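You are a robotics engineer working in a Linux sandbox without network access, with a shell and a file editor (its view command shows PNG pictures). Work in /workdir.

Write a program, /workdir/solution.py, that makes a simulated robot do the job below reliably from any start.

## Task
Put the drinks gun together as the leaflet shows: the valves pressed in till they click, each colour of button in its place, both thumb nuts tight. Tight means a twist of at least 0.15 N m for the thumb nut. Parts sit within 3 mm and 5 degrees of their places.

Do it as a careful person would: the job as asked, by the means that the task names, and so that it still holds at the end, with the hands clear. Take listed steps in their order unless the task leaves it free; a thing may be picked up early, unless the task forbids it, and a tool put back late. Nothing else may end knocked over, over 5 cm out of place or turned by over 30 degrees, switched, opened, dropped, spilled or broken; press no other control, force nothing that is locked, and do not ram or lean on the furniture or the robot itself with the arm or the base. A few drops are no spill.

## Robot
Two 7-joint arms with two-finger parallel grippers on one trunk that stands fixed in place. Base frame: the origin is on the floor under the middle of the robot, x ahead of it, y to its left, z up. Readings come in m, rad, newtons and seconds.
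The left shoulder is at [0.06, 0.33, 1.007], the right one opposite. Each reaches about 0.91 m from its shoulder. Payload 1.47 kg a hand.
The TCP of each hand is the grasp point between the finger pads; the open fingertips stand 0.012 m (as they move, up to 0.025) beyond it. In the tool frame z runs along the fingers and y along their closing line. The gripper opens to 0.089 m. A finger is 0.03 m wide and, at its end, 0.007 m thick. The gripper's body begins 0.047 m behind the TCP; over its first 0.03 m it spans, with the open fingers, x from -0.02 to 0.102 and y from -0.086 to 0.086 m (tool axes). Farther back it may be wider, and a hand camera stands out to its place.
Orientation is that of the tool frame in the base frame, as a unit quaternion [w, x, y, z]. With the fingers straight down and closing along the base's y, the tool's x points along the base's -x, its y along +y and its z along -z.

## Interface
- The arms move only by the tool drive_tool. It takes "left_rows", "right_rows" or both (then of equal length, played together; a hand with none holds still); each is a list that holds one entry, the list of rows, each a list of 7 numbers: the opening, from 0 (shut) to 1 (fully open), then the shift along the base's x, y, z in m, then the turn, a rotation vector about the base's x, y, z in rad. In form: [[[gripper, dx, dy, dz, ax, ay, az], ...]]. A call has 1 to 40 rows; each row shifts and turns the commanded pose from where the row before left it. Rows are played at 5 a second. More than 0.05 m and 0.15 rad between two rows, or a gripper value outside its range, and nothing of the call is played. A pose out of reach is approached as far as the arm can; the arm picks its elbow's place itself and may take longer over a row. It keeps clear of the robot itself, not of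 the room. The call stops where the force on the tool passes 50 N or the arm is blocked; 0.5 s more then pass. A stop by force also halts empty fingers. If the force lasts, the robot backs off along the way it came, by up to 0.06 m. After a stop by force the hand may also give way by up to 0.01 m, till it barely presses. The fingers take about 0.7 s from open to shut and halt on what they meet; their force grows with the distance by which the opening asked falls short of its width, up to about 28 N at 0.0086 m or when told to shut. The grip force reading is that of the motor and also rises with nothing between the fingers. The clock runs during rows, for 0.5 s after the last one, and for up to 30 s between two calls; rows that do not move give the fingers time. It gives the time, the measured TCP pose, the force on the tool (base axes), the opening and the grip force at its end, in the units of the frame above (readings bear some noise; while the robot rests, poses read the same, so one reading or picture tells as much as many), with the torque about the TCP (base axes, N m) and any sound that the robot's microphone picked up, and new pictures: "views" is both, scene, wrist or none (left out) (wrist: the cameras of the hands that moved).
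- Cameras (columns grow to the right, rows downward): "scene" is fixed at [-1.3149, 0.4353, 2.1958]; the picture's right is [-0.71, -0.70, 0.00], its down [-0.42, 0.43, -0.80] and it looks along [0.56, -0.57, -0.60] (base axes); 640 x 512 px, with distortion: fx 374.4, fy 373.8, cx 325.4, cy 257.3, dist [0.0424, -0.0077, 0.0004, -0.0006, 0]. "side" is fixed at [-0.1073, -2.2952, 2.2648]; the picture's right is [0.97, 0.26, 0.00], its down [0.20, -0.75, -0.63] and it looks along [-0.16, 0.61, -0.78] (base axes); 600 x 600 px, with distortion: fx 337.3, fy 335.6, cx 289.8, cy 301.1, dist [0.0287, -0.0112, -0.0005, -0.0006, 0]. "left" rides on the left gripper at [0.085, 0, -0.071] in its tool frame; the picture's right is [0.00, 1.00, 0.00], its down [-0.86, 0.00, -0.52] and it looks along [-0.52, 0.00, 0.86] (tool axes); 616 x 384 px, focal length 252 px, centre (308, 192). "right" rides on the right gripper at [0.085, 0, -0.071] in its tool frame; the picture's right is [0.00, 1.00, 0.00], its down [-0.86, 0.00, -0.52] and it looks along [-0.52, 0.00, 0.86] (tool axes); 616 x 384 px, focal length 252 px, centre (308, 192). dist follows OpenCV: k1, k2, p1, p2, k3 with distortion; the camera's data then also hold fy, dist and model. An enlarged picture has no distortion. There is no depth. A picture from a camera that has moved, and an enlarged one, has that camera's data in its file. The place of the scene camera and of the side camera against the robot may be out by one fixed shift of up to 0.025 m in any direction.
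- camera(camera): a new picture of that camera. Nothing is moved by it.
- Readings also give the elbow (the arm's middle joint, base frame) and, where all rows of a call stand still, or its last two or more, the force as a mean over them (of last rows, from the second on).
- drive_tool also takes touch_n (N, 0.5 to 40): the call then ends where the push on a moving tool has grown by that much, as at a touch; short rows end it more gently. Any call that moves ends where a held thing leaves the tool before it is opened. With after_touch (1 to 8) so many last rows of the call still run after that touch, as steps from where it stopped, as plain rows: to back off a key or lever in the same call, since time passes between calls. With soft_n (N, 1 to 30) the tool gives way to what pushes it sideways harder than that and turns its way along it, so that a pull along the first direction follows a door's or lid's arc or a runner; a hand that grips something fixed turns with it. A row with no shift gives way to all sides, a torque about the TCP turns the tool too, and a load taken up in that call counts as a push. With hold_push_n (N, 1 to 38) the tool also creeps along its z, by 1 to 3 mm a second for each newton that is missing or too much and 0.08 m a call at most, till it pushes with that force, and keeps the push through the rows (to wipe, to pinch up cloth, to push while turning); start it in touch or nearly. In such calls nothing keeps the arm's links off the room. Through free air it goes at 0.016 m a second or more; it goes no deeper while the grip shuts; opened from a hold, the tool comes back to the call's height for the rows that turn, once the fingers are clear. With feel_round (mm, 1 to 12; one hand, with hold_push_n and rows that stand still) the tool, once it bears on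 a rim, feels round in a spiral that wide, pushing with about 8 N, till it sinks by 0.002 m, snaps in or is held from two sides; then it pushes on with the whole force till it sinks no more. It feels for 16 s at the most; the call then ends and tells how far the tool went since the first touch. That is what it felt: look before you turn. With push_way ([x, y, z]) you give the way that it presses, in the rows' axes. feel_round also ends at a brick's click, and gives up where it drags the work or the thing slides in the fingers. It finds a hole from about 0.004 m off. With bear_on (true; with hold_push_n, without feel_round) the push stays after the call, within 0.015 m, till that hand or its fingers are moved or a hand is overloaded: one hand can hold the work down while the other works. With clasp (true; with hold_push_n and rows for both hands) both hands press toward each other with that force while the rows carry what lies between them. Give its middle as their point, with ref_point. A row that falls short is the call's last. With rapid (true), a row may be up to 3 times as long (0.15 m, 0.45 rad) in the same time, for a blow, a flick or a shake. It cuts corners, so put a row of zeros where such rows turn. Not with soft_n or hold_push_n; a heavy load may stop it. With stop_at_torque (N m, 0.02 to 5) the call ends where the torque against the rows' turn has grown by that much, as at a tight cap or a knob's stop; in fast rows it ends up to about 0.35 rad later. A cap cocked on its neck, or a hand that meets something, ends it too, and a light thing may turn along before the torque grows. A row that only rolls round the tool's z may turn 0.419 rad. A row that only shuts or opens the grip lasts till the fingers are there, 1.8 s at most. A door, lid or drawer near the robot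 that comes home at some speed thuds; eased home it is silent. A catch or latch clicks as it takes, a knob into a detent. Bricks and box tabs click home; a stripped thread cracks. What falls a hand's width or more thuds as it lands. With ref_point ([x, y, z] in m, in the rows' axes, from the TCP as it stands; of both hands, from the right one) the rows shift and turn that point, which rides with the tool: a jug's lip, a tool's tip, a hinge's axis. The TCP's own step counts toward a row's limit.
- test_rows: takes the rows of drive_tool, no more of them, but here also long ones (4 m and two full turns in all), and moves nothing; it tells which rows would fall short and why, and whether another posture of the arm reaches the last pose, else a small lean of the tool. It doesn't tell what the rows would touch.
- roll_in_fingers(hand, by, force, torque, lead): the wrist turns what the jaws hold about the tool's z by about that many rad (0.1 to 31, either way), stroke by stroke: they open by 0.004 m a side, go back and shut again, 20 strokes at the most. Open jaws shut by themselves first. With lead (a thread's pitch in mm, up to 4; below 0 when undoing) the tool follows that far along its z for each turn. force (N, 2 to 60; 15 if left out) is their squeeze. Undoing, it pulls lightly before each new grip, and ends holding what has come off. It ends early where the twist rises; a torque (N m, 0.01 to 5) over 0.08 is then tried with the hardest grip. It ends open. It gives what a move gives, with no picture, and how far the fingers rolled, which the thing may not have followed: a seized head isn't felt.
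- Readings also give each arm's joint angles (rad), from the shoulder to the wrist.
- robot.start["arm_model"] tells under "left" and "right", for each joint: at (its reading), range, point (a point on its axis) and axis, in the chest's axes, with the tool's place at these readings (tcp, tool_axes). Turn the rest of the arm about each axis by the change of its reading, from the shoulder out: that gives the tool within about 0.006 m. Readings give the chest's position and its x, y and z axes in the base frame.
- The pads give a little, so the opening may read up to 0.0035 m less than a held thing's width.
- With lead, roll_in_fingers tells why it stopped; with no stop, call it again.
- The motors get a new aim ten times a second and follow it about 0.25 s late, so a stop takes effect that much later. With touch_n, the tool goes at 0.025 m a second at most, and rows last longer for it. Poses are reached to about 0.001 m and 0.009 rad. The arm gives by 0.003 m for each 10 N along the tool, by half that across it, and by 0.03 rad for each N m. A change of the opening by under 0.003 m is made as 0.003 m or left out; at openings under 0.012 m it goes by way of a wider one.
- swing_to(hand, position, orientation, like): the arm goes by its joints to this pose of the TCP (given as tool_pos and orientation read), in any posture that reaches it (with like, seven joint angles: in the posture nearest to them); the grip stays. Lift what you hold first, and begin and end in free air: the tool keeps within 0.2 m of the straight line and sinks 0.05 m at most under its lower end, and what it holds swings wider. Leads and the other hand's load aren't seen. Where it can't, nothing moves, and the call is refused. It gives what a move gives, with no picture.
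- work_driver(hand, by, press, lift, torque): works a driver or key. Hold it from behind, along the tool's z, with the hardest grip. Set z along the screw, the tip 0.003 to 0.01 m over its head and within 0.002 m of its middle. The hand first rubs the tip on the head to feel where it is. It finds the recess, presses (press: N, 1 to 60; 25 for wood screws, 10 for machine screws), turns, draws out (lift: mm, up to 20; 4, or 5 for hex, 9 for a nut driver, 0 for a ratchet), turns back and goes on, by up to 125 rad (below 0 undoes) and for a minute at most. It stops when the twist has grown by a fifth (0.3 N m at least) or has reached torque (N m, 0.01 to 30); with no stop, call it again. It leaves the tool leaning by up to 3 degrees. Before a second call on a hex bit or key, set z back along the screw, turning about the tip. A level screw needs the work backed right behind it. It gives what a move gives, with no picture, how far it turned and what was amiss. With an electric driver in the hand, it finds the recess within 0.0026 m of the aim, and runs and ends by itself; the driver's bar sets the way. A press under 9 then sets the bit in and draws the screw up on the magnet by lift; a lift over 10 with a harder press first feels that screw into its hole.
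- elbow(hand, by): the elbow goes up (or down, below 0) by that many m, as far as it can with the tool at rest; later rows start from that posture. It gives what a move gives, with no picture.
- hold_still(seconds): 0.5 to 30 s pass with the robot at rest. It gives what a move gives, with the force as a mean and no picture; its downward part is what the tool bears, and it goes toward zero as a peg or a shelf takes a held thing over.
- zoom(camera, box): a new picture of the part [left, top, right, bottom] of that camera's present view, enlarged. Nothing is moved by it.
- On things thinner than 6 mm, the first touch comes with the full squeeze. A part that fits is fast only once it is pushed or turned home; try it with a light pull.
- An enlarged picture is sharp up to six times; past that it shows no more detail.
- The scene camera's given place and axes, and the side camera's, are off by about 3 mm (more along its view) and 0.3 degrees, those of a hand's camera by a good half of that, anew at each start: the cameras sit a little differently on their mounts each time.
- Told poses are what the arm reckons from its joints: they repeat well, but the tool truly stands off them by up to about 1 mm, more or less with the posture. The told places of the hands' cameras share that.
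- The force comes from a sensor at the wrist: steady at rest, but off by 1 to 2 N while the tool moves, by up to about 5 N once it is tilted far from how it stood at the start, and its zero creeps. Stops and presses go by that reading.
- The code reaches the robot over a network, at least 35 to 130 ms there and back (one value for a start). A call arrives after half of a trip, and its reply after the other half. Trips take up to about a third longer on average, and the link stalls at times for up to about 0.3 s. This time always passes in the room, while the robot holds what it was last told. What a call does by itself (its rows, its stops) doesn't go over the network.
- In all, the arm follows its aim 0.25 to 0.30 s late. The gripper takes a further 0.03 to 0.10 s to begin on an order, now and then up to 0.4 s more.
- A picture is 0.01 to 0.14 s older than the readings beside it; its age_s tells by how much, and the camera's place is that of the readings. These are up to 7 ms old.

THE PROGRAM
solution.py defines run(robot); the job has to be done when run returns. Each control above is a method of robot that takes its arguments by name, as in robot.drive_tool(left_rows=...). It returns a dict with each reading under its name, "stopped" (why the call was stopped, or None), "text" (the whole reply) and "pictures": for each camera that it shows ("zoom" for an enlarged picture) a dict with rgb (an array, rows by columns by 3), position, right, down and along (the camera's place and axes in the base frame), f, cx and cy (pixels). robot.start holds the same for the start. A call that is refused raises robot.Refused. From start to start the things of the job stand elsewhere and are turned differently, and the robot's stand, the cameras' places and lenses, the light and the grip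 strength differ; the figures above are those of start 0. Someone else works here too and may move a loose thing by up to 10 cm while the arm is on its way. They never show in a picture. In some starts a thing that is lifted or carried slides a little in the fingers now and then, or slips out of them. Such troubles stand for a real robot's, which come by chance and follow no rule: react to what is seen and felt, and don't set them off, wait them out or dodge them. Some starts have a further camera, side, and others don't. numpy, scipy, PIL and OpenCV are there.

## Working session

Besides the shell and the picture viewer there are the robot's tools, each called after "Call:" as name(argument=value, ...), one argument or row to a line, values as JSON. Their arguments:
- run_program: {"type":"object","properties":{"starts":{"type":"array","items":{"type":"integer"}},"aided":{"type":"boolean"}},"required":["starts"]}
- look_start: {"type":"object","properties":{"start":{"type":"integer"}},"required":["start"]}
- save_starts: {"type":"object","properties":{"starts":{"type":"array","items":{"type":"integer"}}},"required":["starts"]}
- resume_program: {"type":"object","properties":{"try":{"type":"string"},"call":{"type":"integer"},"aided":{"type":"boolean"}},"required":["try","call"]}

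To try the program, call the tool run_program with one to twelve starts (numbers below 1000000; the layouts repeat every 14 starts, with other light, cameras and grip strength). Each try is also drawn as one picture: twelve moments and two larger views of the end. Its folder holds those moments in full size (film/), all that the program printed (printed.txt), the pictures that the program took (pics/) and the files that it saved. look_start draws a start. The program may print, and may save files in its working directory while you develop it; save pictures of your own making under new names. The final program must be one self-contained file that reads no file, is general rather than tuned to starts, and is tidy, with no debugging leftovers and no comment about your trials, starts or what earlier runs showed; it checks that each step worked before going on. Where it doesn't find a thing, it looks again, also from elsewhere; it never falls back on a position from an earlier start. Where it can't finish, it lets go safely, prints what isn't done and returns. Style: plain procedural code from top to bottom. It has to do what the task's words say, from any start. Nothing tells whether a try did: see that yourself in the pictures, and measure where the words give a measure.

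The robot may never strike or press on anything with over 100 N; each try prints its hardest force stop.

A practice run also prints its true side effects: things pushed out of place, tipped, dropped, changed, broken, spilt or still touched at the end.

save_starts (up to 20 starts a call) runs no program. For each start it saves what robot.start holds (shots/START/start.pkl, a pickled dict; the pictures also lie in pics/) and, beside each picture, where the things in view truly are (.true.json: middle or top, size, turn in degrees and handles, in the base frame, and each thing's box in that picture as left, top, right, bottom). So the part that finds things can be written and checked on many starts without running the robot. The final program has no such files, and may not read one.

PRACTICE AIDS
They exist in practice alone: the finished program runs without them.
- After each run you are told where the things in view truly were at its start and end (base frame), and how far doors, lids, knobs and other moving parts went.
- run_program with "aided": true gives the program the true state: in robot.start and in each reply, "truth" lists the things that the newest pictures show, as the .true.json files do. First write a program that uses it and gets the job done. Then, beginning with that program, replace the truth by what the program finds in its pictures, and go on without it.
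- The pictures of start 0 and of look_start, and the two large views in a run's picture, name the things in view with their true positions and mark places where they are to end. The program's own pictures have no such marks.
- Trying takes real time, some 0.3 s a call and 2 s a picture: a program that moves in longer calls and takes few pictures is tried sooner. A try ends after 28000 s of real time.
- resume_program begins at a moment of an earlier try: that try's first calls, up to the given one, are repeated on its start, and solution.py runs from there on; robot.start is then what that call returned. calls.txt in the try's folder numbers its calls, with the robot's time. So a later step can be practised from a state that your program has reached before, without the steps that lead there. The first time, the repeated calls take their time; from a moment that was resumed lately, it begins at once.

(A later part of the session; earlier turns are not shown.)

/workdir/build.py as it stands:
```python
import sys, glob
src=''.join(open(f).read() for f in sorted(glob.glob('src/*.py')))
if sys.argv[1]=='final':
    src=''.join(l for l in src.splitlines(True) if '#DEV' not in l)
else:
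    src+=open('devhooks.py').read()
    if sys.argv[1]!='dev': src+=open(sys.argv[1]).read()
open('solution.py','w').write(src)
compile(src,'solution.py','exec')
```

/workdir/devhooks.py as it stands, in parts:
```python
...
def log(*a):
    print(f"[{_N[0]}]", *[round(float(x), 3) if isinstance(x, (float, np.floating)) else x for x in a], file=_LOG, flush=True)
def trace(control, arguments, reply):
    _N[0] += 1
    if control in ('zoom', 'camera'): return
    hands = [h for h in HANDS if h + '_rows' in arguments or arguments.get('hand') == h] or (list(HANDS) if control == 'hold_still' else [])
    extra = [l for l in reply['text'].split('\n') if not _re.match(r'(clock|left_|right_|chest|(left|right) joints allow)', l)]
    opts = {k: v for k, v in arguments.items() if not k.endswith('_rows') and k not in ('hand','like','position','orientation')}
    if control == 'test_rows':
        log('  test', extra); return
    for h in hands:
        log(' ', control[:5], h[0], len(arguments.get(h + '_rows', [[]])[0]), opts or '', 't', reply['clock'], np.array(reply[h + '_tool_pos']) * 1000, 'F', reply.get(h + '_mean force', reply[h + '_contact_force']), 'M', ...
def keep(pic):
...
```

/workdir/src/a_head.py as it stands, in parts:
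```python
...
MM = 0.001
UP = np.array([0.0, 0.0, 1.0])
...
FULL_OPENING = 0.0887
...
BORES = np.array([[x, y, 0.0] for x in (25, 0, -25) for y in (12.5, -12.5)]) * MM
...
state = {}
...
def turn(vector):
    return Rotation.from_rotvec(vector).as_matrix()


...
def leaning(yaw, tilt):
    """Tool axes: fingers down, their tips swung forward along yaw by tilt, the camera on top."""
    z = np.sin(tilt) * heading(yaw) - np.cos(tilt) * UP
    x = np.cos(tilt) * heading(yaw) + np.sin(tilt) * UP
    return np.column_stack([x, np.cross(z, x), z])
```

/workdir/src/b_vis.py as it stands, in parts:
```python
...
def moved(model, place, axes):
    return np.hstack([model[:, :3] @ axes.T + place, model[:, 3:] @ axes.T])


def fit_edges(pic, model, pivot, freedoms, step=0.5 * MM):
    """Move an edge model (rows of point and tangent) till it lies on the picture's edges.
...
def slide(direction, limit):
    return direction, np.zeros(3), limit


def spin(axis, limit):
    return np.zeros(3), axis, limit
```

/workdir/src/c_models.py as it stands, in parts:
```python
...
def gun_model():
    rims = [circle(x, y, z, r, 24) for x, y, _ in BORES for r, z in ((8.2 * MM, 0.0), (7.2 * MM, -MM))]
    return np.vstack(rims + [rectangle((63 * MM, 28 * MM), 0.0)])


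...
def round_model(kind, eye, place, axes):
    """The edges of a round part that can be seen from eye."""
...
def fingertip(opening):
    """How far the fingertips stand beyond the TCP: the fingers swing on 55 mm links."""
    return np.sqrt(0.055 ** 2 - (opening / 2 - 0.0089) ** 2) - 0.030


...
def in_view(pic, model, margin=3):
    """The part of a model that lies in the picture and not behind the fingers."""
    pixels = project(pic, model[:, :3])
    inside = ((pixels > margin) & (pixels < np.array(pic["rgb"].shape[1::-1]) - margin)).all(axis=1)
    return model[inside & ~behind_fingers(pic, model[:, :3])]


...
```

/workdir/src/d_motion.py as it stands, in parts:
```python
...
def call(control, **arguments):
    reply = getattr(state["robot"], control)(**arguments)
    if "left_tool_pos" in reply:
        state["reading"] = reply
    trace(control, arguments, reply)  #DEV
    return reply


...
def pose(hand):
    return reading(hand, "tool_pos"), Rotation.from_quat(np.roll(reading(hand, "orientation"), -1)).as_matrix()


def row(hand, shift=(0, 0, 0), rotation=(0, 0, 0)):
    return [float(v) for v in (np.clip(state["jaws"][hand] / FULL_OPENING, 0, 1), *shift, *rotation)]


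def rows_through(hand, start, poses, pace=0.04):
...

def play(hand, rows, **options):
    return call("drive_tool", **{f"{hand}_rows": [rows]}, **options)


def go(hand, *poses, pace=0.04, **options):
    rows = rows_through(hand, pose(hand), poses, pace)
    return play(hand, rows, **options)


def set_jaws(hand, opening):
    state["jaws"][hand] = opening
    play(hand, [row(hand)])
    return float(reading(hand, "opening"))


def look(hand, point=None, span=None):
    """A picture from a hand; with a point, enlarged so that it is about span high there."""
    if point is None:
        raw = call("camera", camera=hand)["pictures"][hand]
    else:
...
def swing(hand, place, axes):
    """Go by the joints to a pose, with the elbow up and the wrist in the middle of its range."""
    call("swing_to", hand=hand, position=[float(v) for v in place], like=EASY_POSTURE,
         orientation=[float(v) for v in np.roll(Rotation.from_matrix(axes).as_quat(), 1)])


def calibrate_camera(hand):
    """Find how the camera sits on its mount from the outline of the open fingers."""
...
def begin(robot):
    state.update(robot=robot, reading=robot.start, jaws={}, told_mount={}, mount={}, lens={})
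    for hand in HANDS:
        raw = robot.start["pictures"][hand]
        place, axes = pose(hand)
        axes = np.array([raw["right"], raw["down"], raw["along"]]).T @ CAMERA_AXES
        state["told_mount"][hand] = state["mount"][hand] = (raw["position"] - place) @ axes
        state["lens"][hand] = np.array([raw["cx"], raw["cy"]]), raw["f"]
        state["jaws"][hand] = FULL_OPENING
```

View /workdir/pics/m.png

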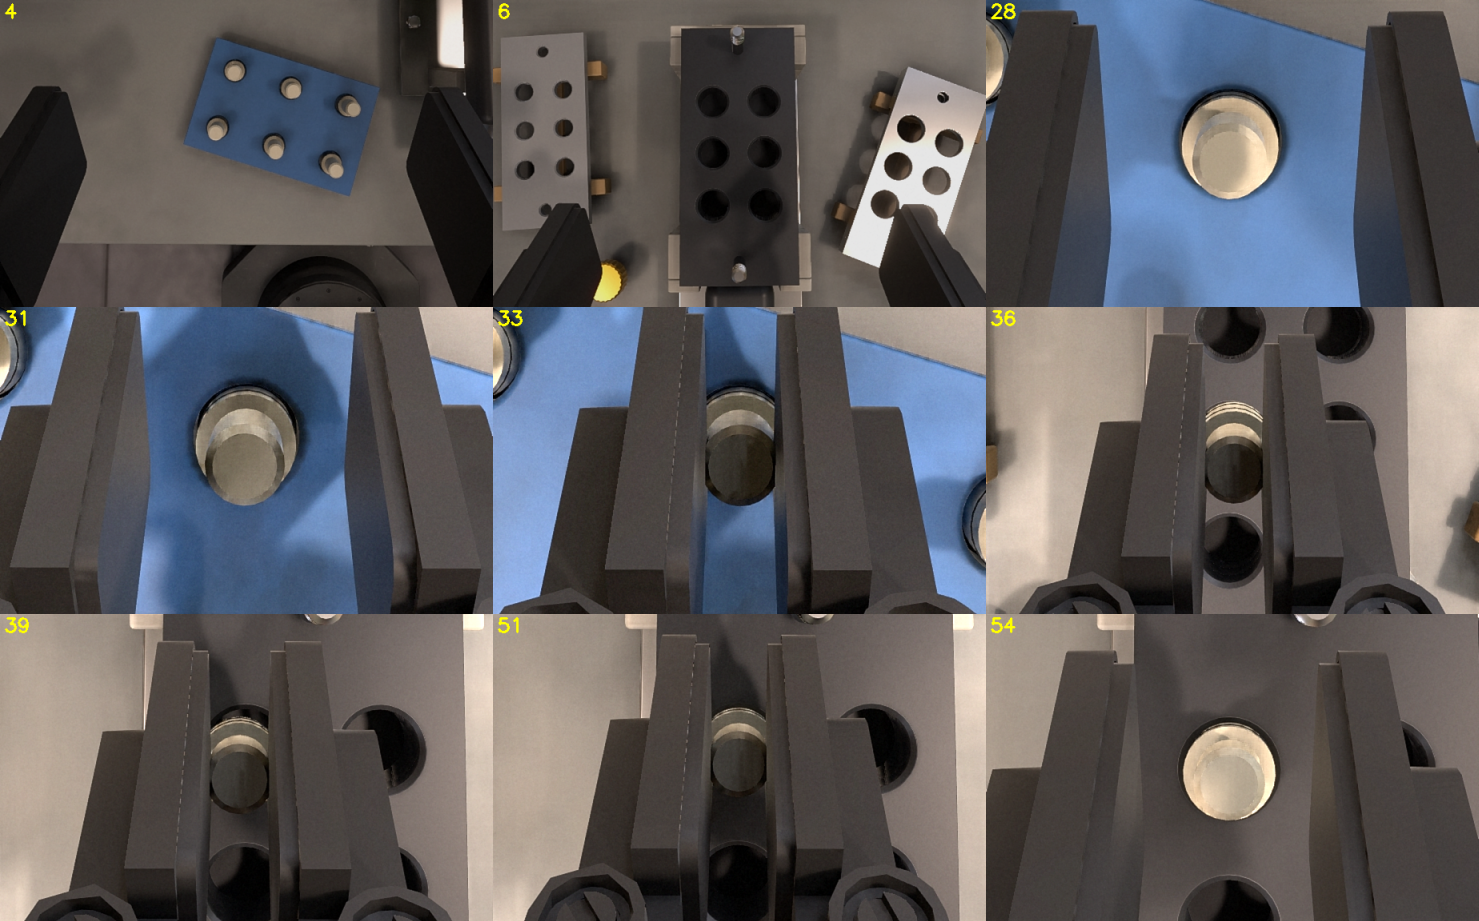

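```bash
cd /workdir; python3 - <<'EOF'
s=open('src/d_motion.py').read()
old=s[s.index("def play("):s.index("def set_jaws")]
new='''def play(hand, rows, **options):
    """Play rows and keep count of the commanded pose, which is finer than the motors' steps."""
    place, axes = state["aim"][hand]
    reply = call("drive_tool", **{f"{hand}_rows": [rows]}, **options)
    for step in rows:
        place, axes = place + step[1:4], turn(step[4:]) @ axes
    broken_off = reply["stopped"] or "out of reach" in reply["text"] or "hold_push_n" in options
    state["aim"][hand] = pose(hand) if broken_off else (place, axes)
    return reply


def go(hand, *poses, pace=0.04, settle=0, **options):
    rows = rows_through(hand, state["aim"][hand], poses, pace) + [row(hand)] * settle
    reply = play(hand, rows, **options)
    log("   miss", (pose(hand)[0] - poses[-1][0]) / MM, Rotation.from_matrix(pose(hand)[1] @ poses[-1][1].T).as_rotvec() / MM)  #DEV
    return reply


'''
s=s.replace(old,new)
s=s.replace("as_quat(), 1)])\n","as_quat(), 1)])\n    state[\"aim\"][hand] = place, axes\n")
s=s.replace("jaws={},","aim={}, jaws={},").replace('''        state["jaws"][hand] = FULL_OPENING''','''        state["jaws"][hand], state["aim"][hand] = FULL_OPENING, pose(hand)''')
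open('src/d_motion.py','w').write(s)
s=open('devhooks.py').read()
s=s.replace("reply['stopped'] or '', extra or ''","_re.sub(r'; the commanded pose now.*got','',' | '.join(extra)).replace('the force on the tool changed by as much as was asked','touch')")
open('devhooks.py','w').write(s)
EOF
cat > L <<'EOF'
#!/bin/bash
# L [run dir] : compact log
R=${1:-$(ls -d /workdir/runs/* | tail -1)}
sed -E 's/ j \[[^]]*\]//; s/  +/ /g' $R/log.txt
EOF
chmod +x L
cat > x2.py <<'EOF'
E3=np.eye(3)
def corner(tilt,w):
    t=fingertip(w)
    return t*np.sin(tilt)-0.015*np.cos(tilt), -(t*np.cos(tilt)+0.015*np.sin(tilt))
def run(robot):
    begin(robot)
    swing('left',np.array([0.40,0.30,1.03]),leaning(0,0.5))
    h='left'; T=0.63; A=leaning(0,T)
    go(h,(np.array([0.60,0.17,0.95]),A),settle=2); calibrate_camera(h)
    for w,t in ((0.01,0.02),(0.01,0.3),(0.01,0.63),(0.01,0.9),(0.0,0.63),(0.054,0.63)):
        state['jaws'][h]=w; cx,cz=corner(t,w); P=np.array([0.60-cx,0.27,0.73-cz]); a=leaning(0,t)
        go(h,(P+0.04*UP,a),(P+0.006*UP,a),settle=1)
        go(h,(P-0.01*UP,a),pace=0.001,touch_n=3); log('TOUCH',w,t,(pose(h)[0]-P)*1000)
        go(h,(P+0.04*UP,a))
    G=np.array([0.755,0.015,0.801]); state['jaws'][h]=FULL_OPENING
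    go(h,(np.array([0.60,0.17,0.9]),A),(G+[-0.035,0,0.075],A),settle=2)
    p=look(h,G,0.15)
    sh,R,sc=fit_edges(p,in_view(p,moved(gun_model(),G,E3)),G,[slide(E3[0],0.003),slide(E3[1],0.003),slide(E3[2],0.004),spin(UP,0.03)])
    G=G+sh; log('gun',G*1000,sc,R[1,0]*57.3)
    for V,B,ahead in (([0.597,0.138,0.734],0,0.005),([0.584,0.098,0.734],5,0.003)):
        V=np.array(V)
        cx,cz=corner(T,0.010)
        state['jaws'][h]=0.026
        off=np.array([-(cx+ahead),0,0.021-cz])
        go(h,(pose(h)[0]*[1,1,0]+[0,0,0.9],A),(V+off+0.11*UP,A),(V+off+0.04*UP,A),settle=2)
        p=look(h,V+0.025*UP,0.04)
        sh,_,sc=fit_edges(p,in_view(p,round_model('valve',p['eye'],V,E3)),V,[slide(E3[0],0.004),slide(E3[1],0.004)]); V=V+sh; log('valve',V*1000,sc)
        go(h,(V+off+0.006*UP,A)); go(h,(V+off,A),pace=0.002,touch_n=5)
        set_jaws(h,0); off=pose(h)[0]-V
        go(h,(V+off+0.015*UP,A),pace=0.003)
        B=G+BORES[B]
        go(h,(V+off+0.11*UP,A),(B+off+[0,0,0.035],A),(B+off+0.004*UP,A),settle=2)
        look(h,B+0.02*UP,0.04)
        go(h,(B+off-0.017*UP,A),pace=0.001,touch_n=4); log('depth',(pose(h)[0]-B-off)*1000)
        for F in (10,16,22,28,34,38):
            r=play(h,[row(h)]*12,hold_push_n=F,push_way=[0,0,-1]); log('depth',(pose(h)[0]-B-off)*1000)
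        look(h,B+0.02*UP,0.04)
        set_jaws(h,0.015)
        go(h,(pose(h)[0]+0.04*UP,A))
        look(h,B,0.04)
EOF
python3 build.py x2.py
```

```text
(no output)
```

Call:
run_program(
  starts=[0],
)

```text
start 0: the program crashed; ended at 50 s after 32 calls; force stops 0; side effects: none; picture: runs/009_start0/film.png
truly, at the start (base frame, m): red button middle [0.535, -0.042, 0.738], turned -108.0 degrees; yellow button middle [0.514, -0.13, 0.738], turned -64.0 degrees; green button middle [0.626, -0.137, 0.738], turned -82.0 degrees; orange button middle [0.672, -0.19, 0.738], turned -81.0 degrees; white button middle [0.63, -0.049, 0.738], turned -108.0 degrees; blue button middle [0.564, -0.119, 0.738], turned -62.0 degrees; retainer plate middle [0.774, 0.139, 0.744], turned -87.0 degrees; face plate middle [0.744, -0.095, 0.747], turned -112.0 degrees; valve cartridge middle [0.568, 0.19, 0.749], turned -107.0 degrees; valve cartridge middle [0.556, 0.15, 0.749], turned -107.0 degrees; valve cartridge middle [0.544, 0.11, 0.749], turned -107.0 degrees; valve cartridge middle [0.609, 0.178, 0.749], turned -107.0 degrees; valve cartridge middle [0.597, 0.138, 0.749], turned -107.0 degrees; valve cartridge middle [0.584, 0.098, 0.749], turned -107.0 degrees; thumb nut middle [0.68, 0.097, 0.741], turned -66.0 degrees; thumb nut middle [0.716, -0.183, 0.741], turned -116.0 degrees
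truly, at the end (base frame, m): red button middle [0.535, -0.042, 0.738], turned -108.0 degrees; yellow button middle [0.514, -0.13, 0.738], turned -64.0 degrees; green button middle [0.626, -0.137, 0.738], turned -82.0 degrees; orange button middle [0.672, -0.19, 0.738], turned -81.0 degrees; white button middle [0.63, -0.049, 0.738], turned -108.0 degrees; blue button middle [0.564, -0.119, 0.738], turned -62.0 degrees; retainer plate middle [0.774, 0.139, 0.744], turned -87.0 degrees; face plate middle [0.744, -0.095, 0.747], turned -112.0 degrees; valve cartridge middle [0.568, 0.19, 0.749], turned -107.0 degrees; valve cartridge middle [0.556, 0.15, 0.749], turned -107.0 degrees; valve cartridge middle [0.544, 0.11, 0.749], turned -107.0 degrees; valve cartridge middle [0.609, 0.178, 0.749], turned -107.0 degrees; valve cartridge middle [0.59, 0.137, 0.752], turned -103.0 degrees; valve cartridge middle [0.584, 0.098, 0.749], turned -107.0 degrees; thumb nut middle [0.68, 0.097, 0.741], turned -66.0 degrees; thumb nut middle [0.716, -0.183, 0.741], turned -116.0 degrees
Traceback (most recent call last):
  File "solution.py", line 509, in run
    go(h,(B+off-0.017*UP,A),pace=0.001,touch_n=4); log('depth',(pose(h)[0]-B-off)*1000)
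    ~~^^^^^^^^^^^^^^^^^^^^^^^^^^^^^^^^^^^^^^^^^^^
  File "solution.py", line 397, in go
    reply = play(hand, rows, **options)
  File "solution.py", line 387, in play
    reply = call("drive_tool", **{f"{hand}_rows": [rows]}, **options)
  File "solution.py", line 356, in call
    reply = getattr(state["robot"], control)(**arguments)
Refused: the rows must be a list of 1 to 40 entries
```

```bash
cd /workdir; ./L | grep -E 'TOUCH|gun|valve|depth|hold_push|mount' ; ./L | grep miss | awk '{printf "%s;", $0}' | sed 's/miss//g' | cut -c1-2500
```

```text
[3] mount left [ 85. 0.36 -68.44] 0.76
[5] TOUCH 0.01 0.02 [ 0.1 -0.2 0.64]
[8] TOUCH 0.01 0.3 [ 0.22 -0.1 0.92]
[11] TOUCH 0.01 0.63 [-0.27 0.2 0.97]
[14] TOUCH 0.01 0.9 [0.05 0.4 0.8 ]
[17] TOUCH 0.0 0.63 [ 0.58 -0.3 0.65]
[20] TOUCH 0.054 0.63 [-0.7 0.1 0.74]
[23] gun [755.49 14.87 801.75] 0.768 0.14
[25] valve [596.8 138.72 734. ] 0.609
[2]  [ 0.2 -0.1 0. ] [1.28 6.1 2.52];[4]  [ 0.6 -0.1 0.54] [0. 6. 0.];[5]  [ 0.1 -0.2 10.64] [0. 6. 0.];[6]  [-0.4 0.1 0.34] [ 0. -8. 0.];[7]  [ 0.12 0. -0.48] [ 1.98 -3.32 0.3 ];[8]  [ 0.22 -0.1 10.92] [ 0. -3.32 0. ];[9]  [-0.98 0.1 -0.28] [ 0. -3.32 0. ];[10]  [-0.37 -0.3 -0.23] [ 0. -4.65 0. ];[11]  [-0.27 0.2 10.97] [ 0. -4.65 0. ];[12]  [-0.77 -0.1 -1.33] [0. 3.58 0. ];[13]  [ 0.15 0.6 -0.5 ] [-3.6 6.69 -1.74];[14]  [ 0.05 0.4 10.8 ] [-3.6 6.69 -1.74];[15]  [-0.65 -0.6 0.2 ] [ 2.67 2.22 -0.93];[16]  [ 0.38 -0.2 -0.05] [ 3.18 -2.75 3.14];[17]  [ 0.58 -0.3 10.65] [ 3.18 -2.75 3.14];[18]  [-0.82 0.2 -0.05] [ 1.86 -0.22 -5.7 ];[19]  [-0.4 -0.1 -0.16] [ 1.86 1.68 -5.71];[20]  [-0.7 0.1 10.74] [ 1.86 1.68 -5.71];[21]  [-0.5 0. -0.56] [1.28 1.68 2.52];[22]  [ 0. -0.3 0.6] [-3.76 -0.22 5.08];[24]  [-0.07 -0.1 -0.23] [-3.76 -2.12 5.08];[26]  [ 0.43 -0.22 0.27] [-3.76 -2.75 5.09];[27]  [-0.07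 0.08 0.47] [-3.76 -2.12 5.08];[29]  [-0.1 0.1 0.1] [-3.76 -2.12 5.08];[30]  [-166.09 102.05 38.55] [-2.48 -2.12 7.6 ];
```

```bash
cd /workdir; cat src/a_head.py src/b_vis.py
```

```text
"""Put the drinks gun together: valves, retainer plate, buttons, face plate, thumb nuts.

The hands work leaning forward with the camera on the upper side, so that it looks
straight down. Every part is measured just before it is taken, again in the fingers,
and once more in its place. Lengths are in metres, angles in radians.
"""
import itertools

import cv2
import numpy as np
from scipy.ndimage import maximum_filter
from scipy.optimize import least_squares, minimize
from scipy.spatial.transform import Rotation

MM = 0.001
UP = np.array([0.0, 0.0, 1.0])
HANDS = ("left", "right")

# The hand and its camera, in the tool frame.
FULL_OPENING = 0.0887
CAMERA_PLACE = np.array([0.085, 0.0, -0.071])
CAMERA_AXES = np.array([[0.0, 1.0, 0.0], [-0.8563, 0.0, -0.5164], [-0.5164, 0.0, 0.8563]])

EASY_POSTURE = [0.3, -0.3, 0.0, 2.1, 0.0, 1.0, 0.3]

# The kit. Round parts are stacks of (radius, bottom, top); the gun's frame has its origin in
# the middle of its top face, x from the handle to the far stud and y to the left.
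TABLE_HEIGHT = 0.73
GUN_HEIGHT = 0.071
STACKS = {"valve": np.array([[7.0, 0, 16], [5.0, 16, 31]]) * MM,
          "button": np.array([[9.5, 0, 1.5], [8.0, 1.5, 17]]) * MM,
          "nut": np.array([[6.7, 0, 11], [11.5, 11, 22]]) * MM}
PLATES = {"retainer": {"thickness": 5 * MM, "hole": 5.9 * MM},
          "face": {"thickness": 10 * MM, "hole": 9.0 * MM}}
PLATE_HALF = np.array([62.0, 27.0]) * MM
BATTEN_HEIGHT = 12 * MM
VALVE_IN_RACK = 4 * MM
BORES = np.array([[x, y, 0.0] for x in (25, 0, -25) for y in (12.5, -12.5)]) * MM
LEAFLET_COLOURS = ("red", "yellow", "green", "orange", "white", "blue")
STUDS = np.array([[51.0, 0, 0], [-51.0, 0, 0]]) * MM
STUD_HEIGHT = 25 * MM

state = {}


# ---------------------------------------------------------------- geometry

def turn(vector):
    return Rotation.from_rotvec(vector).as_matrix()


def about_z(angle):
    return turn(UP * angle)


def heading(yaw):
    return np.array([np.cos(yaw), np.sin(yaw), 0.0])


def wrap(angle, period=2 * np.pi):
    return (angle + period / 2) % period - period / 2


def unit(vectors):
    return vectors / np.linalg.norm(vectors, axis=-1, keepdims=True)


def leaning(yaw, tilt):
    """Tool axes: fingers down, their tips swung forward along yaw by tilt, the camera on top."""
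    z = np.sin(tilt) * heading(yaw) - np.cos(tilt) * UP
    x = np.cos(tilt) * heading(yaw) + np.sin(tilt) * UP
    return np.column_stack([x, np.cross(z, x), z])


# ---------------------------------------------------------------- pictures

def prepared(raw, hand):
    """A hand camera's picture with the tool's pose and the camera's corrected place."""
    axes = np.array([raw["right"], raw["down"], raw["along"]], float)
    tool = Rotation.from_matrix(axes.T @ CAMERA_AXES).as_matrix()
    tcp = np.array(raw["position"]) - tool @ state["told_mount"][hand]
    return {"rgb": np.asarray(raw["rgb"], np.float32), "axes": axes, "f": raw["f"],
            "centre": np.array([raw["cx"], raw["cy"]]) - 0.5, "tool": tool, "tcp": tcp,
            "eye": tcp + tool @ state["mount"][hand]}


def project(pic, points):
    seen = (points - pic["eye"]) @ pic["axes"].T
    return pic["centre"] + pic["f"] * seen[..., :2] / np.maximum(seen[..., 2:], 1e-3)


def on_level(pic, pixel, z):
    """The point at height z that is seen at a pixel."""
    ray = np.append((np.asarray(pixel) - pic["centre"]) / pic["f"], 1.0) @ pic["axes"]
    return pic["eye"] + ray * (z - pic["eye"][2]) / ray[2]


def sample(image, pixels):
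    """Image values at an array of pixel places; zero outside the image."""
    flat = pixels.reshape(-1, 2).astype(np.float32)
    padded = np.resize(flat, (-(-len(flat) // 1024) * 1024, 2)).reshape(-1, 1024, 2)
    values = cv2.remap(image, padded, None, cv2.INTER_LINEAR)
    values = values.reshape((-1,) + image.shape[2:])[:len(flat)]
    return values.reshape(pixels.shape[:-1] + image.shape[2:])


def edge_tensor(rgb, blur):
    """Products of the relative colour gradients, in units of a just clear edge."""
    smooth = cv2.GaussianBlur(rgb, (0, 0), blur)
    window = 2 * int(3 * blur) + 3
    level = cv2.dilate(smooth.mean(axis=2), np.ones((window, window), np.uint8))
    level = cv2.blur(level, (window, window))[..., None] + np.float32(10)
    gx = cv2.Sobel(smooth, cv2.CV_32F, 1, 0, ksize=1) / level
    gy = cv2.Sobel(smooth, cv2.CV_32F, 0, 1, ksize=1) / level
    tensor = np.dstack([(gx * gx).sum(2), (gx * gy).sum(2), (gy * gy).sum(2)])
    energy = tensor[..., 0] + tensor[..., 2]
    grain = np.sqrt(np.percentile(energy[energy > 0], 35)) if energy.any() else 0.0
    return tensor / np.float32(2.0 * grain + 0.05 / blur) ** 2


def edge_support(pic, points, tangents, blur):
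    """How strongly the picture shows an edge at each model point, from 0 to 1."""
    if ("edges", blur) not in pic:
        pic["edges", blur] = edge_tensor(pic["rgb"], blur)
    pixels = project(pic, points)
    t = project(pic, points + 1e-4 * tangents) - pixels
    t /= np.linalg.norm(t, axis=-1, keepdims=True) + 1e-12
    j = sample(pic["edges", blur], pixels)
    across = j[..., 0] * t[..., 1] ** 2 - 2 * j[..., 1] * t[..., 0] * t[..., 1] + j[..., 2] * t[..., 0] ** 2
    along = j[..., 0] + j[..., 2] - across
    strength = np.sqrt(np.maximum(across - 3 * along, 0.0))
    return strength / (strength + 1.0)


def line(a, b, count):
    a, b = np.array(a, float), np.array(b, float)
    return np.hstack([np.linspace(a, b, count), np.tile(unit(b - a), (count, 1))])


def circle(x, y, z, radius, count=36):
    a = np.arange(count) * 2 * np.pi / count
    zero = np.zeros(count)
    return np.column_stack([x + radius * np.cos(a), y + radius * np.sin(a), z + zero,
                            -np.sin(a), np.cos(a), zero])


def moved(model, place, axes):
    return np.hstack([model[:, :3] @ axes.T + place, model[:, 3:] @ axes.T])


def fit_edges(pic, model, pivot, freedoms, step=0.5 * MM):
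    """Move an edge model (rows of point and tangent) till it lies on the picture's edges.

    freedoms: (shift direction, turn axis, range) each, one of the two being zero.
    Gives the shift, the turn about pivot and the edges' mean support.
    """
    arms, tangents = model[:, :3] - pivot, model[:, 3:]
    shifts = np.array([f[0] for f in freedoms], float)
    spins = np.array([f[1] for f in freedoms], float)
    limits = np.array([f[2] for f in freedoms])
    sight = unit(pivot - pic["eye"])
    motion = shifts[:, None] + np.cross(spins[:, None], arms[None])
    rays = unit(model[:, :3] - pic["eye"])
    steps = step / np.linalg.norm(np.cross(motion, rays[None]), axis=2).max(axis=1).clip(1e-3)
    pixel = (pivot - pic["eye"]) @ pic["axes"][2] / pic["f"]

    def scores(trials, blur):
        rotations = Rotation.from_rotvec(trials @ spins).as_matrix().transpose(0, 2, 1)
        points = arms @ rotations + (pivot + trials @ shifts)[:, None]
        return edge_support(pic, points, tangents @ rotations, blur).mean(axis=1)

    coarse = float(np.clip(round(0.6 * step / pixel, 1), 1.0, 5.0))
    fine = float(np.clip(round(0.12 * MM / pixel, 1), 1.0, 2.0))
    grid = np.array(list(itertools.product(*[np.linspace(-r, r, 2 * int(np.ceil(r / s)) + 1)
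                                             for r, s in zip(limits, steps)])))
    values = np.concatenate([scores(part, coarse) for part in np.array_split(grid, 1 + len(grid) // 1500)])
    best, best_value, tried = None, -1.0, []
    for start in grid[np.argsort(-values)[:200]]:
        if len(tried) == 4:
            break
        if any(np.abs((start - other) / steps).max() < 1.5 for other in tried):
            continue
        tried.append(start)
        around = np.array(list(itertools.product((-1.0, 0.0, 1.0), repeat=len(freedoms)))) * steps
        for scale in (0.6, 0.4, 0.3, 0.2, 0.15, 0.1, 0.07, 0.05, 0.03):
            trials = np.clip(start + scale * around, -limits - steps, limits + steps)
            local = scores(trials, fine)
            start = trials[np.argmax(local)]
        if local.max() > best_value:
            best, best_value = start, float(local.max())
    return best @ shifts, turn(best @ spins), best_value


def slide(direction, limit):
    return direction, np.zeros(3), limit


def spin(axis, limit):
    return np.zeros(3), axis, limit
```

```bash
cd /workdir; cat src/c_models.py src/d_motion.py
```

```text
# ---------------------------------------------------------------- edge models

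def rectangle(half, z, count=24):
    corners = [(half[0] * a, half[1] * b, z) for a, b in ((1, 1), (1, -1), (-1, -1), (-1, 1))]
    return np.vstack([line(a, b, count)[1:-1] for a, b in zip(corners, corners[1:] + corners[:1])])


def finger_model():
    """The edges of the fully open fingers in the tool frame."""
    edges = []
    for side in (1, -1):
        y, back = side * FULL_OPENING / 2, side * (FULL_OPENING / 2 + 7.5 * MM)
        edges += [line([-0.011, y, 0.011], [0.011, y, 0.011], 30),
                  line([-0.01435, y, 0.008], [-0.01435, y, -0.02], 30),
                  line([0.01435, y, 0.008], [0.01435, y, -0.02], 20),
                  line([0.015, back, 0.006], [0.015, back, -0.018], 20)]
    return np.vstack(edges)


def gun_model():
    rims = [circle(x, y, z, r, 24) for x, y, _ in BORES for r, z in ((8.2 * MM, 0.0), (7.2 * MM, -MM))]
    return np.vstack(rims + [rectangle((63 * MM, 28 * MM), 0.0)])


def plate_model(name):
    """The top edges of a plate, from the middle of its underside."""
    top, radius = PLATES[name]["thickness"], PLATES[name]["hole"]
    return np.vstack([circle(x, y, top, radius, 24) for x, y, _ in BORES]
                     + [circle(x, y, top, 3.8 * MM, 14) for x, y, _ in STUDS] + [rectangle(PLATE_HALF, top)])


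def sight_lines(points, eye, length=0.09):
    return points[:, None] + unit(eye - points)[:, None] * np.arange(0.7 * MM, length, 0.7 * MM)[:, None]


def round_model(kind, eye, place, axes):
    """The edges of a round part that can be seen from eye."""
    stack = STACKS[kind]
    eye = (eye - place) @ axes
    edges = [circle(0, 0, stack[-1, 2], stack[-1, 0] - MM)]
    for radius, bottom, top in stack:
        rim = top - MM if top - bottom > 3 * MM else top
        edges += [circle(0, 0, rim, radius, 48), circle(0, 0, bottom, radius)]
        off_axis = np.hypot(eye[0], eye[1])
        count = int((rim - bottom) * off_axis / np.linalg.norm(eye) / (0.7 * MM))
        if count > 1 and off_axis > radius:
            for side in (1, -1):
                foot = radius * heading(np.arctan2(eye[1], eye[0]) + side * np.arccos(radius / off_axis))
                edges.append(line(foot + bottom * UP, foot + rim * UP, count))
    edges = np.vstack(edges)
    sight = sight_lines(edges[:, :3], eye)
    hidden = np.zeros(len(edges), bool)
    for radius, bottom, top in stack:
        inside = np.hypot(sight[..., 0], sight[..., 1]) < radius - 0.2 * MM
        hidden |= (inside & (sight[..., 2] > bottom) & (sight[..., 2] < top - MM)).any(axis=1)
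    return moved(edges[~hidden], place, axes)


def fingertip(opening):
    """How far the fingertips stand beyond the TCP: the fingers swing on 55 mm links."""
    return np.sqrt(0.055 ** 2 - (opening / 2 - 0.0089) ** 2) - 0.030


def behind_fingers(pic, points):
    sight = (sight_lines(points, pic["eye"], 0.3) - pic["tcp"]) @ pic["tool"]
    out = np.abs(sight[..., 1]) - pic["opening"] / 2
    back = fingertip(pic["opening"]) - sight[..., 2]
    thickness = np.interp(back, [0, 0.006, 0.03, 0.06], [0.009, 0.014, 0.018, 0.05])
    return ((np.abs(sight[..., 0]) < 0.016) & (back > -MM) & (out > -0.6 * MM) & (out < thickness)).any(axis=1)


def in_view(pic, model, margin=3):
    """The part of a model that lies in the picture and not behind the fingers."""
    pixels = project(pic, model[:, :3])
    inside = ((pixels > margin) & (pixels < np.array(pic["rgb"].shape[1::-1]) - margin)).all(axis=1)
    return model[inside & ~behind_fingers(pic, model[:, :3])]


# ---------------------------------------------------------------- finding things

def plan_view(pic, z, cell=0.8 * MM, reach=0.4):
    """The picture laid out on the level z: a map of colours and the base x, y of its corner."""
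    height, width = pic["rgb"].shape[:2]
    below = on_level(pic, (width / 2, height / 2), z)[:2]
    frame = [on_level(pic, (u, v), z)[:2] for u in (0, width) for v in (0, height)]
    low = np.maximum(np.min(frame, axis=0), below - reach)
    high = np.minimum(np.max(frame, axis=0), below + reach)
    xs, ys = np.meshgrid(np.arange(low[0], high[0], cell), np.arange(low[1], high[1], cell))
    pixels = project(pic, np.dstack([xs, ys, np.full(xs.shape, z)])).astype(np.float32)
    return {"rgb": cv2.remap(pic["rgb"], pixels, None, cv2.INTER_LINEAR), "corner": low, "cell": cell, "z": z}


def ring_map(view, radius):
    """For each place of a plan view, how well a circle of this radius is drawn round it."""
    if "lines" not in view:
        tensor = edge_tensor(view["rgb"], 1.0)
        energy = tensor[..., 0] + tensor[..., 2] + np.float32(1e-6)
        weight = np.sqrt(energy) / (np.sqrt(energy) + 1) / energy
        view["lines"] = (tensor[..., 0] - tensor[..., 2]) * weight, 2 * tensor[..., 1] * weight
    r = radius / view["cell"]
    y, x = np.mgrid[-int(r) - 3:int(r) + 4, -int(r) - 3:int(r) + 4]
    band = np.exp(-0.5 * ((np.hypot(x, y) - r) / 0.8) ** 2)
    band /= band.sum()
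    angle = 2 * np.arctan2(y, x)
    return (cv2.filter2D(view["lines"][0], -1, (band * np.cos(angle)).astype(np.float32))
            + cv2.filter2D(view["lines"][1], -1, (band * np.sin(angle)).astype(np.float32)))


def peaks(view, score, least, most=150):
    rows, columns = np.nonzero((score == maximum_filter(score, 9)) & (score > least))
    order = np.argsort(-score[rows, columns])[:most]
    places = view["corner"] + view["cell"] * np.column_stack([columns, rows])[order]
    return np.column_stack([places, np.full(len(places), view["z"])]), score[rows, columns][order]


def hole_patterns(pic, z, radius):
    """Places and yaws, best first, at which the six-hole pattern shows on the level z."""
    view = plan_view(pic, z)
    rings = ring_map(view, radius)
    seeds, _ = peaks(view, rings, 0.15)
    rings = cv2.dilate(rings, np.ones((3, 3), np.uint8))
    yaws = np.radians(np.arange(0, 360, 2.0))
    turns = Rotation.from_rotvec(yaws[:, None] * UP).as_matrix().transpose(0, 2, 1)
    found = []
    for seed in seeds:
        holes = seed + (BORES - BORES[2]) @ turns
        values = sample(rings, (holes[..., :2] - view["corner"]) / view["cell"])
        values = 0.5 * values.mean(axis=1) + 0.5 * np.sort(values, axis=1)[:, 1]
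        best = np.argmax(values)
        found.append((float(values[best]), holes[best].mean(axis=0), yaws[best]))
    return sorted((f for f in found if f[0] > 0.2), key=lambda f: -f[0])[:6]


def colour_at(pic, points):
    """The median colour at some points, with the table's grey as (1, 1, 1)."""
    if "grey" not in pic:
        pixels = pic["rgb"][::4, ::4].reshape(-1, 3)
        top = pixels.max(axis=1)
        dull = pixels[(top - pixels.min(axis=1) < 0.25 * top) & (top > 0.6 * np.median(top)) & (top < 245)]
        pic["grey"] = np.median(dull if len(dull) > 50 else pixels, axis=0) + 1
    return np.median(sample(pic["rgb"], project(pic, points)), axis=0) / pic["grey"]


def disc(place, inner, outer):
    return np.vstack([circle(*place, r, 16)[:, :3] for r in np.linspace(inner, outer, 3)])


def hue_saturation_value(colour):
    return cv2.cvtColor(np.float32([[colour]]), cv2.COLOR_RGB2HSV)[0, 0]


# ---------------------------------------------------------------- moving and looking

def call(control, **arguments):
    reply = getattr(state["robot"], control)(**arguments)
    if "left_tool_pos" in reply:
        state["reading"] = reply
    trace(control, arguments, reply)  #DEV
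    return reply


def reading(hand, name):
    return np.array(state["reading"][f"{hand}_{name}"])


def pose(hand):
    return reading(hand, "tool_pos"), Rotation.from_quat(np.roll(reading(hand, "orientation"), -1)).as_matrix()


def row(hand, shift=(0, 0, 0), rotation=(0, 0, 0)):
    return [float(v) for v in (np.clip(state["jaws"][hand] / FULL_OPENING, 0, 1), *shift, *rotation)]


def rows_through(hand, start, poses, pace=0.04):
    rows = []
    for (p0, a0), (p1, a1) in zip([start] + list(poses), poses):
        rotation = Rotation.from_matrix(a1 @ a0.T).as_rotvec()
        count = int(max(1, np.ceil(np.linalg.norm(p1 - p0) / pace), np.ceil(np.linalg.norm(rotation) / 0.12)))
        rows += [row(hand, (p1 - p0) / count, rotation / count)] * count
    return rows


def play(hand, rows, **options):
    """Play rows and keep count of the commanded pose, which is finer than the motors' steps."""
    place, axes = state["aim"][hand]
    reply = call("drive_tool", **{f"{hand}_rows": [rows]}, **options)
    for step in rows:
        place, axes = place + step[1:4], turn(step[4:]) @ axes
    broken_off = reply["stopped"] or "out of reach" in reply["text"] or "hold_push_n" in options
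    state["aim"][hand] = pose(hand) if broken_off else (place, axes)
    return reply


def go(hand, *poses, pace=0.04, settle=0, **options):
    rows = rows_through(hand, state["aim"][hand], poses, pace) + [row(hand)] * settle
    reply = play(hand, rows, **options)
    log("   miss", (pose(hand)[0] - poses[-1][0]) / MM, Rotation.from_matrix(pose(hand)[1] @ poses[-1][1].T).as_rotvec() / MM)  #DEV
    return reply


def set_jaws(hand, opening):
    state["jaws"][hand] = opening
    play(hand, [row(hand)])
    return float(reading(hand, "opening"))


def look(hand, point=None, span=None):
    """A picture from a hand; with a point, enlarged so that it is about span high there."""
    if point is None:
        raw = call("camera", camera=hand)["pictures"][hand]
    else:
        place, axes = pose(hand)
        seen = CAMERA_AXES @ ((point - place) @ axes - state["mount"][hand])
        centre, f = state["lens"][hand]
        half = centre * np.clip(f * span / (2 * centre[1] * max(seen[2], 0.02)), 1 / 6, 1)
        middle = np.clip(centre + f * seen[:2] / max(seen[2], 0.02), half, 2 * centre - half)
        raw = call("zoom", camera=hand, box=[float(v) for v in (*(middle - half), *(middle + half))])["pictures"]["zoom"]
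    pic = prepared(raw, hand)
    pic["opening"] = float(reading(hand, "opening"))
    keep(pic)  #DEV
    return pic


def swing(hand, place, axes):
    """Go by the joints to a pose, with the elbow up and the wrist in the middle of its range."""
    call("swing_to", hand=hand, position=[float(v) for v in place], like=EASY_POSTURE,
         orientation=[float(v) for v in np.roll(Rotation.from_matrix(axes).as_quat(), 1)])
    state["aim"][hand] = place, axes


def calibrate_camera(hand):
    """Find how the camera sits on its mount from the outline of the open fingers."""
    place, axes = pose(hand)
    pic = look(hand, place, 0.075)
    shift, _, support = fit_edges(pic, moved(finger_model(), pic["tcp"], pic["tool"]), pic["tcp"],
                                  [slide(axis, 6 * MM) for axis in pic["tool"].T], step=0.8 * MM)
    if support > 0.55:
        state["mount"][hand] = state["mount"][hand] - shift @ pic["tool"]
    log("mount", hand, state["mount"][hand] / MM, support)  #DEV
    return support > 0.55


def begin(robot):
    state.update(robot=robot, reading=robot.start, aim={}, jaws={}, told_mount={}, mount={}, lens={})
    for hand in HANDS:
        raw = robot.start["pictures"][hand]
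        place, axes = pose(hand)
        axes = np.array([raw["right"], raw["down"], raw["along"]]).T @ CAMERA_AXES
        state["told_mount"][hand] = state["mount"][hand] = (raw["position"] - place) @ axes
        state["lens"][hand] = np.array([raw["cx"], raw["cy"]]), raw["f"]
        state["jaws"][hand], state["aim"][hand] = FULL_OPENING, pose(hand)
```

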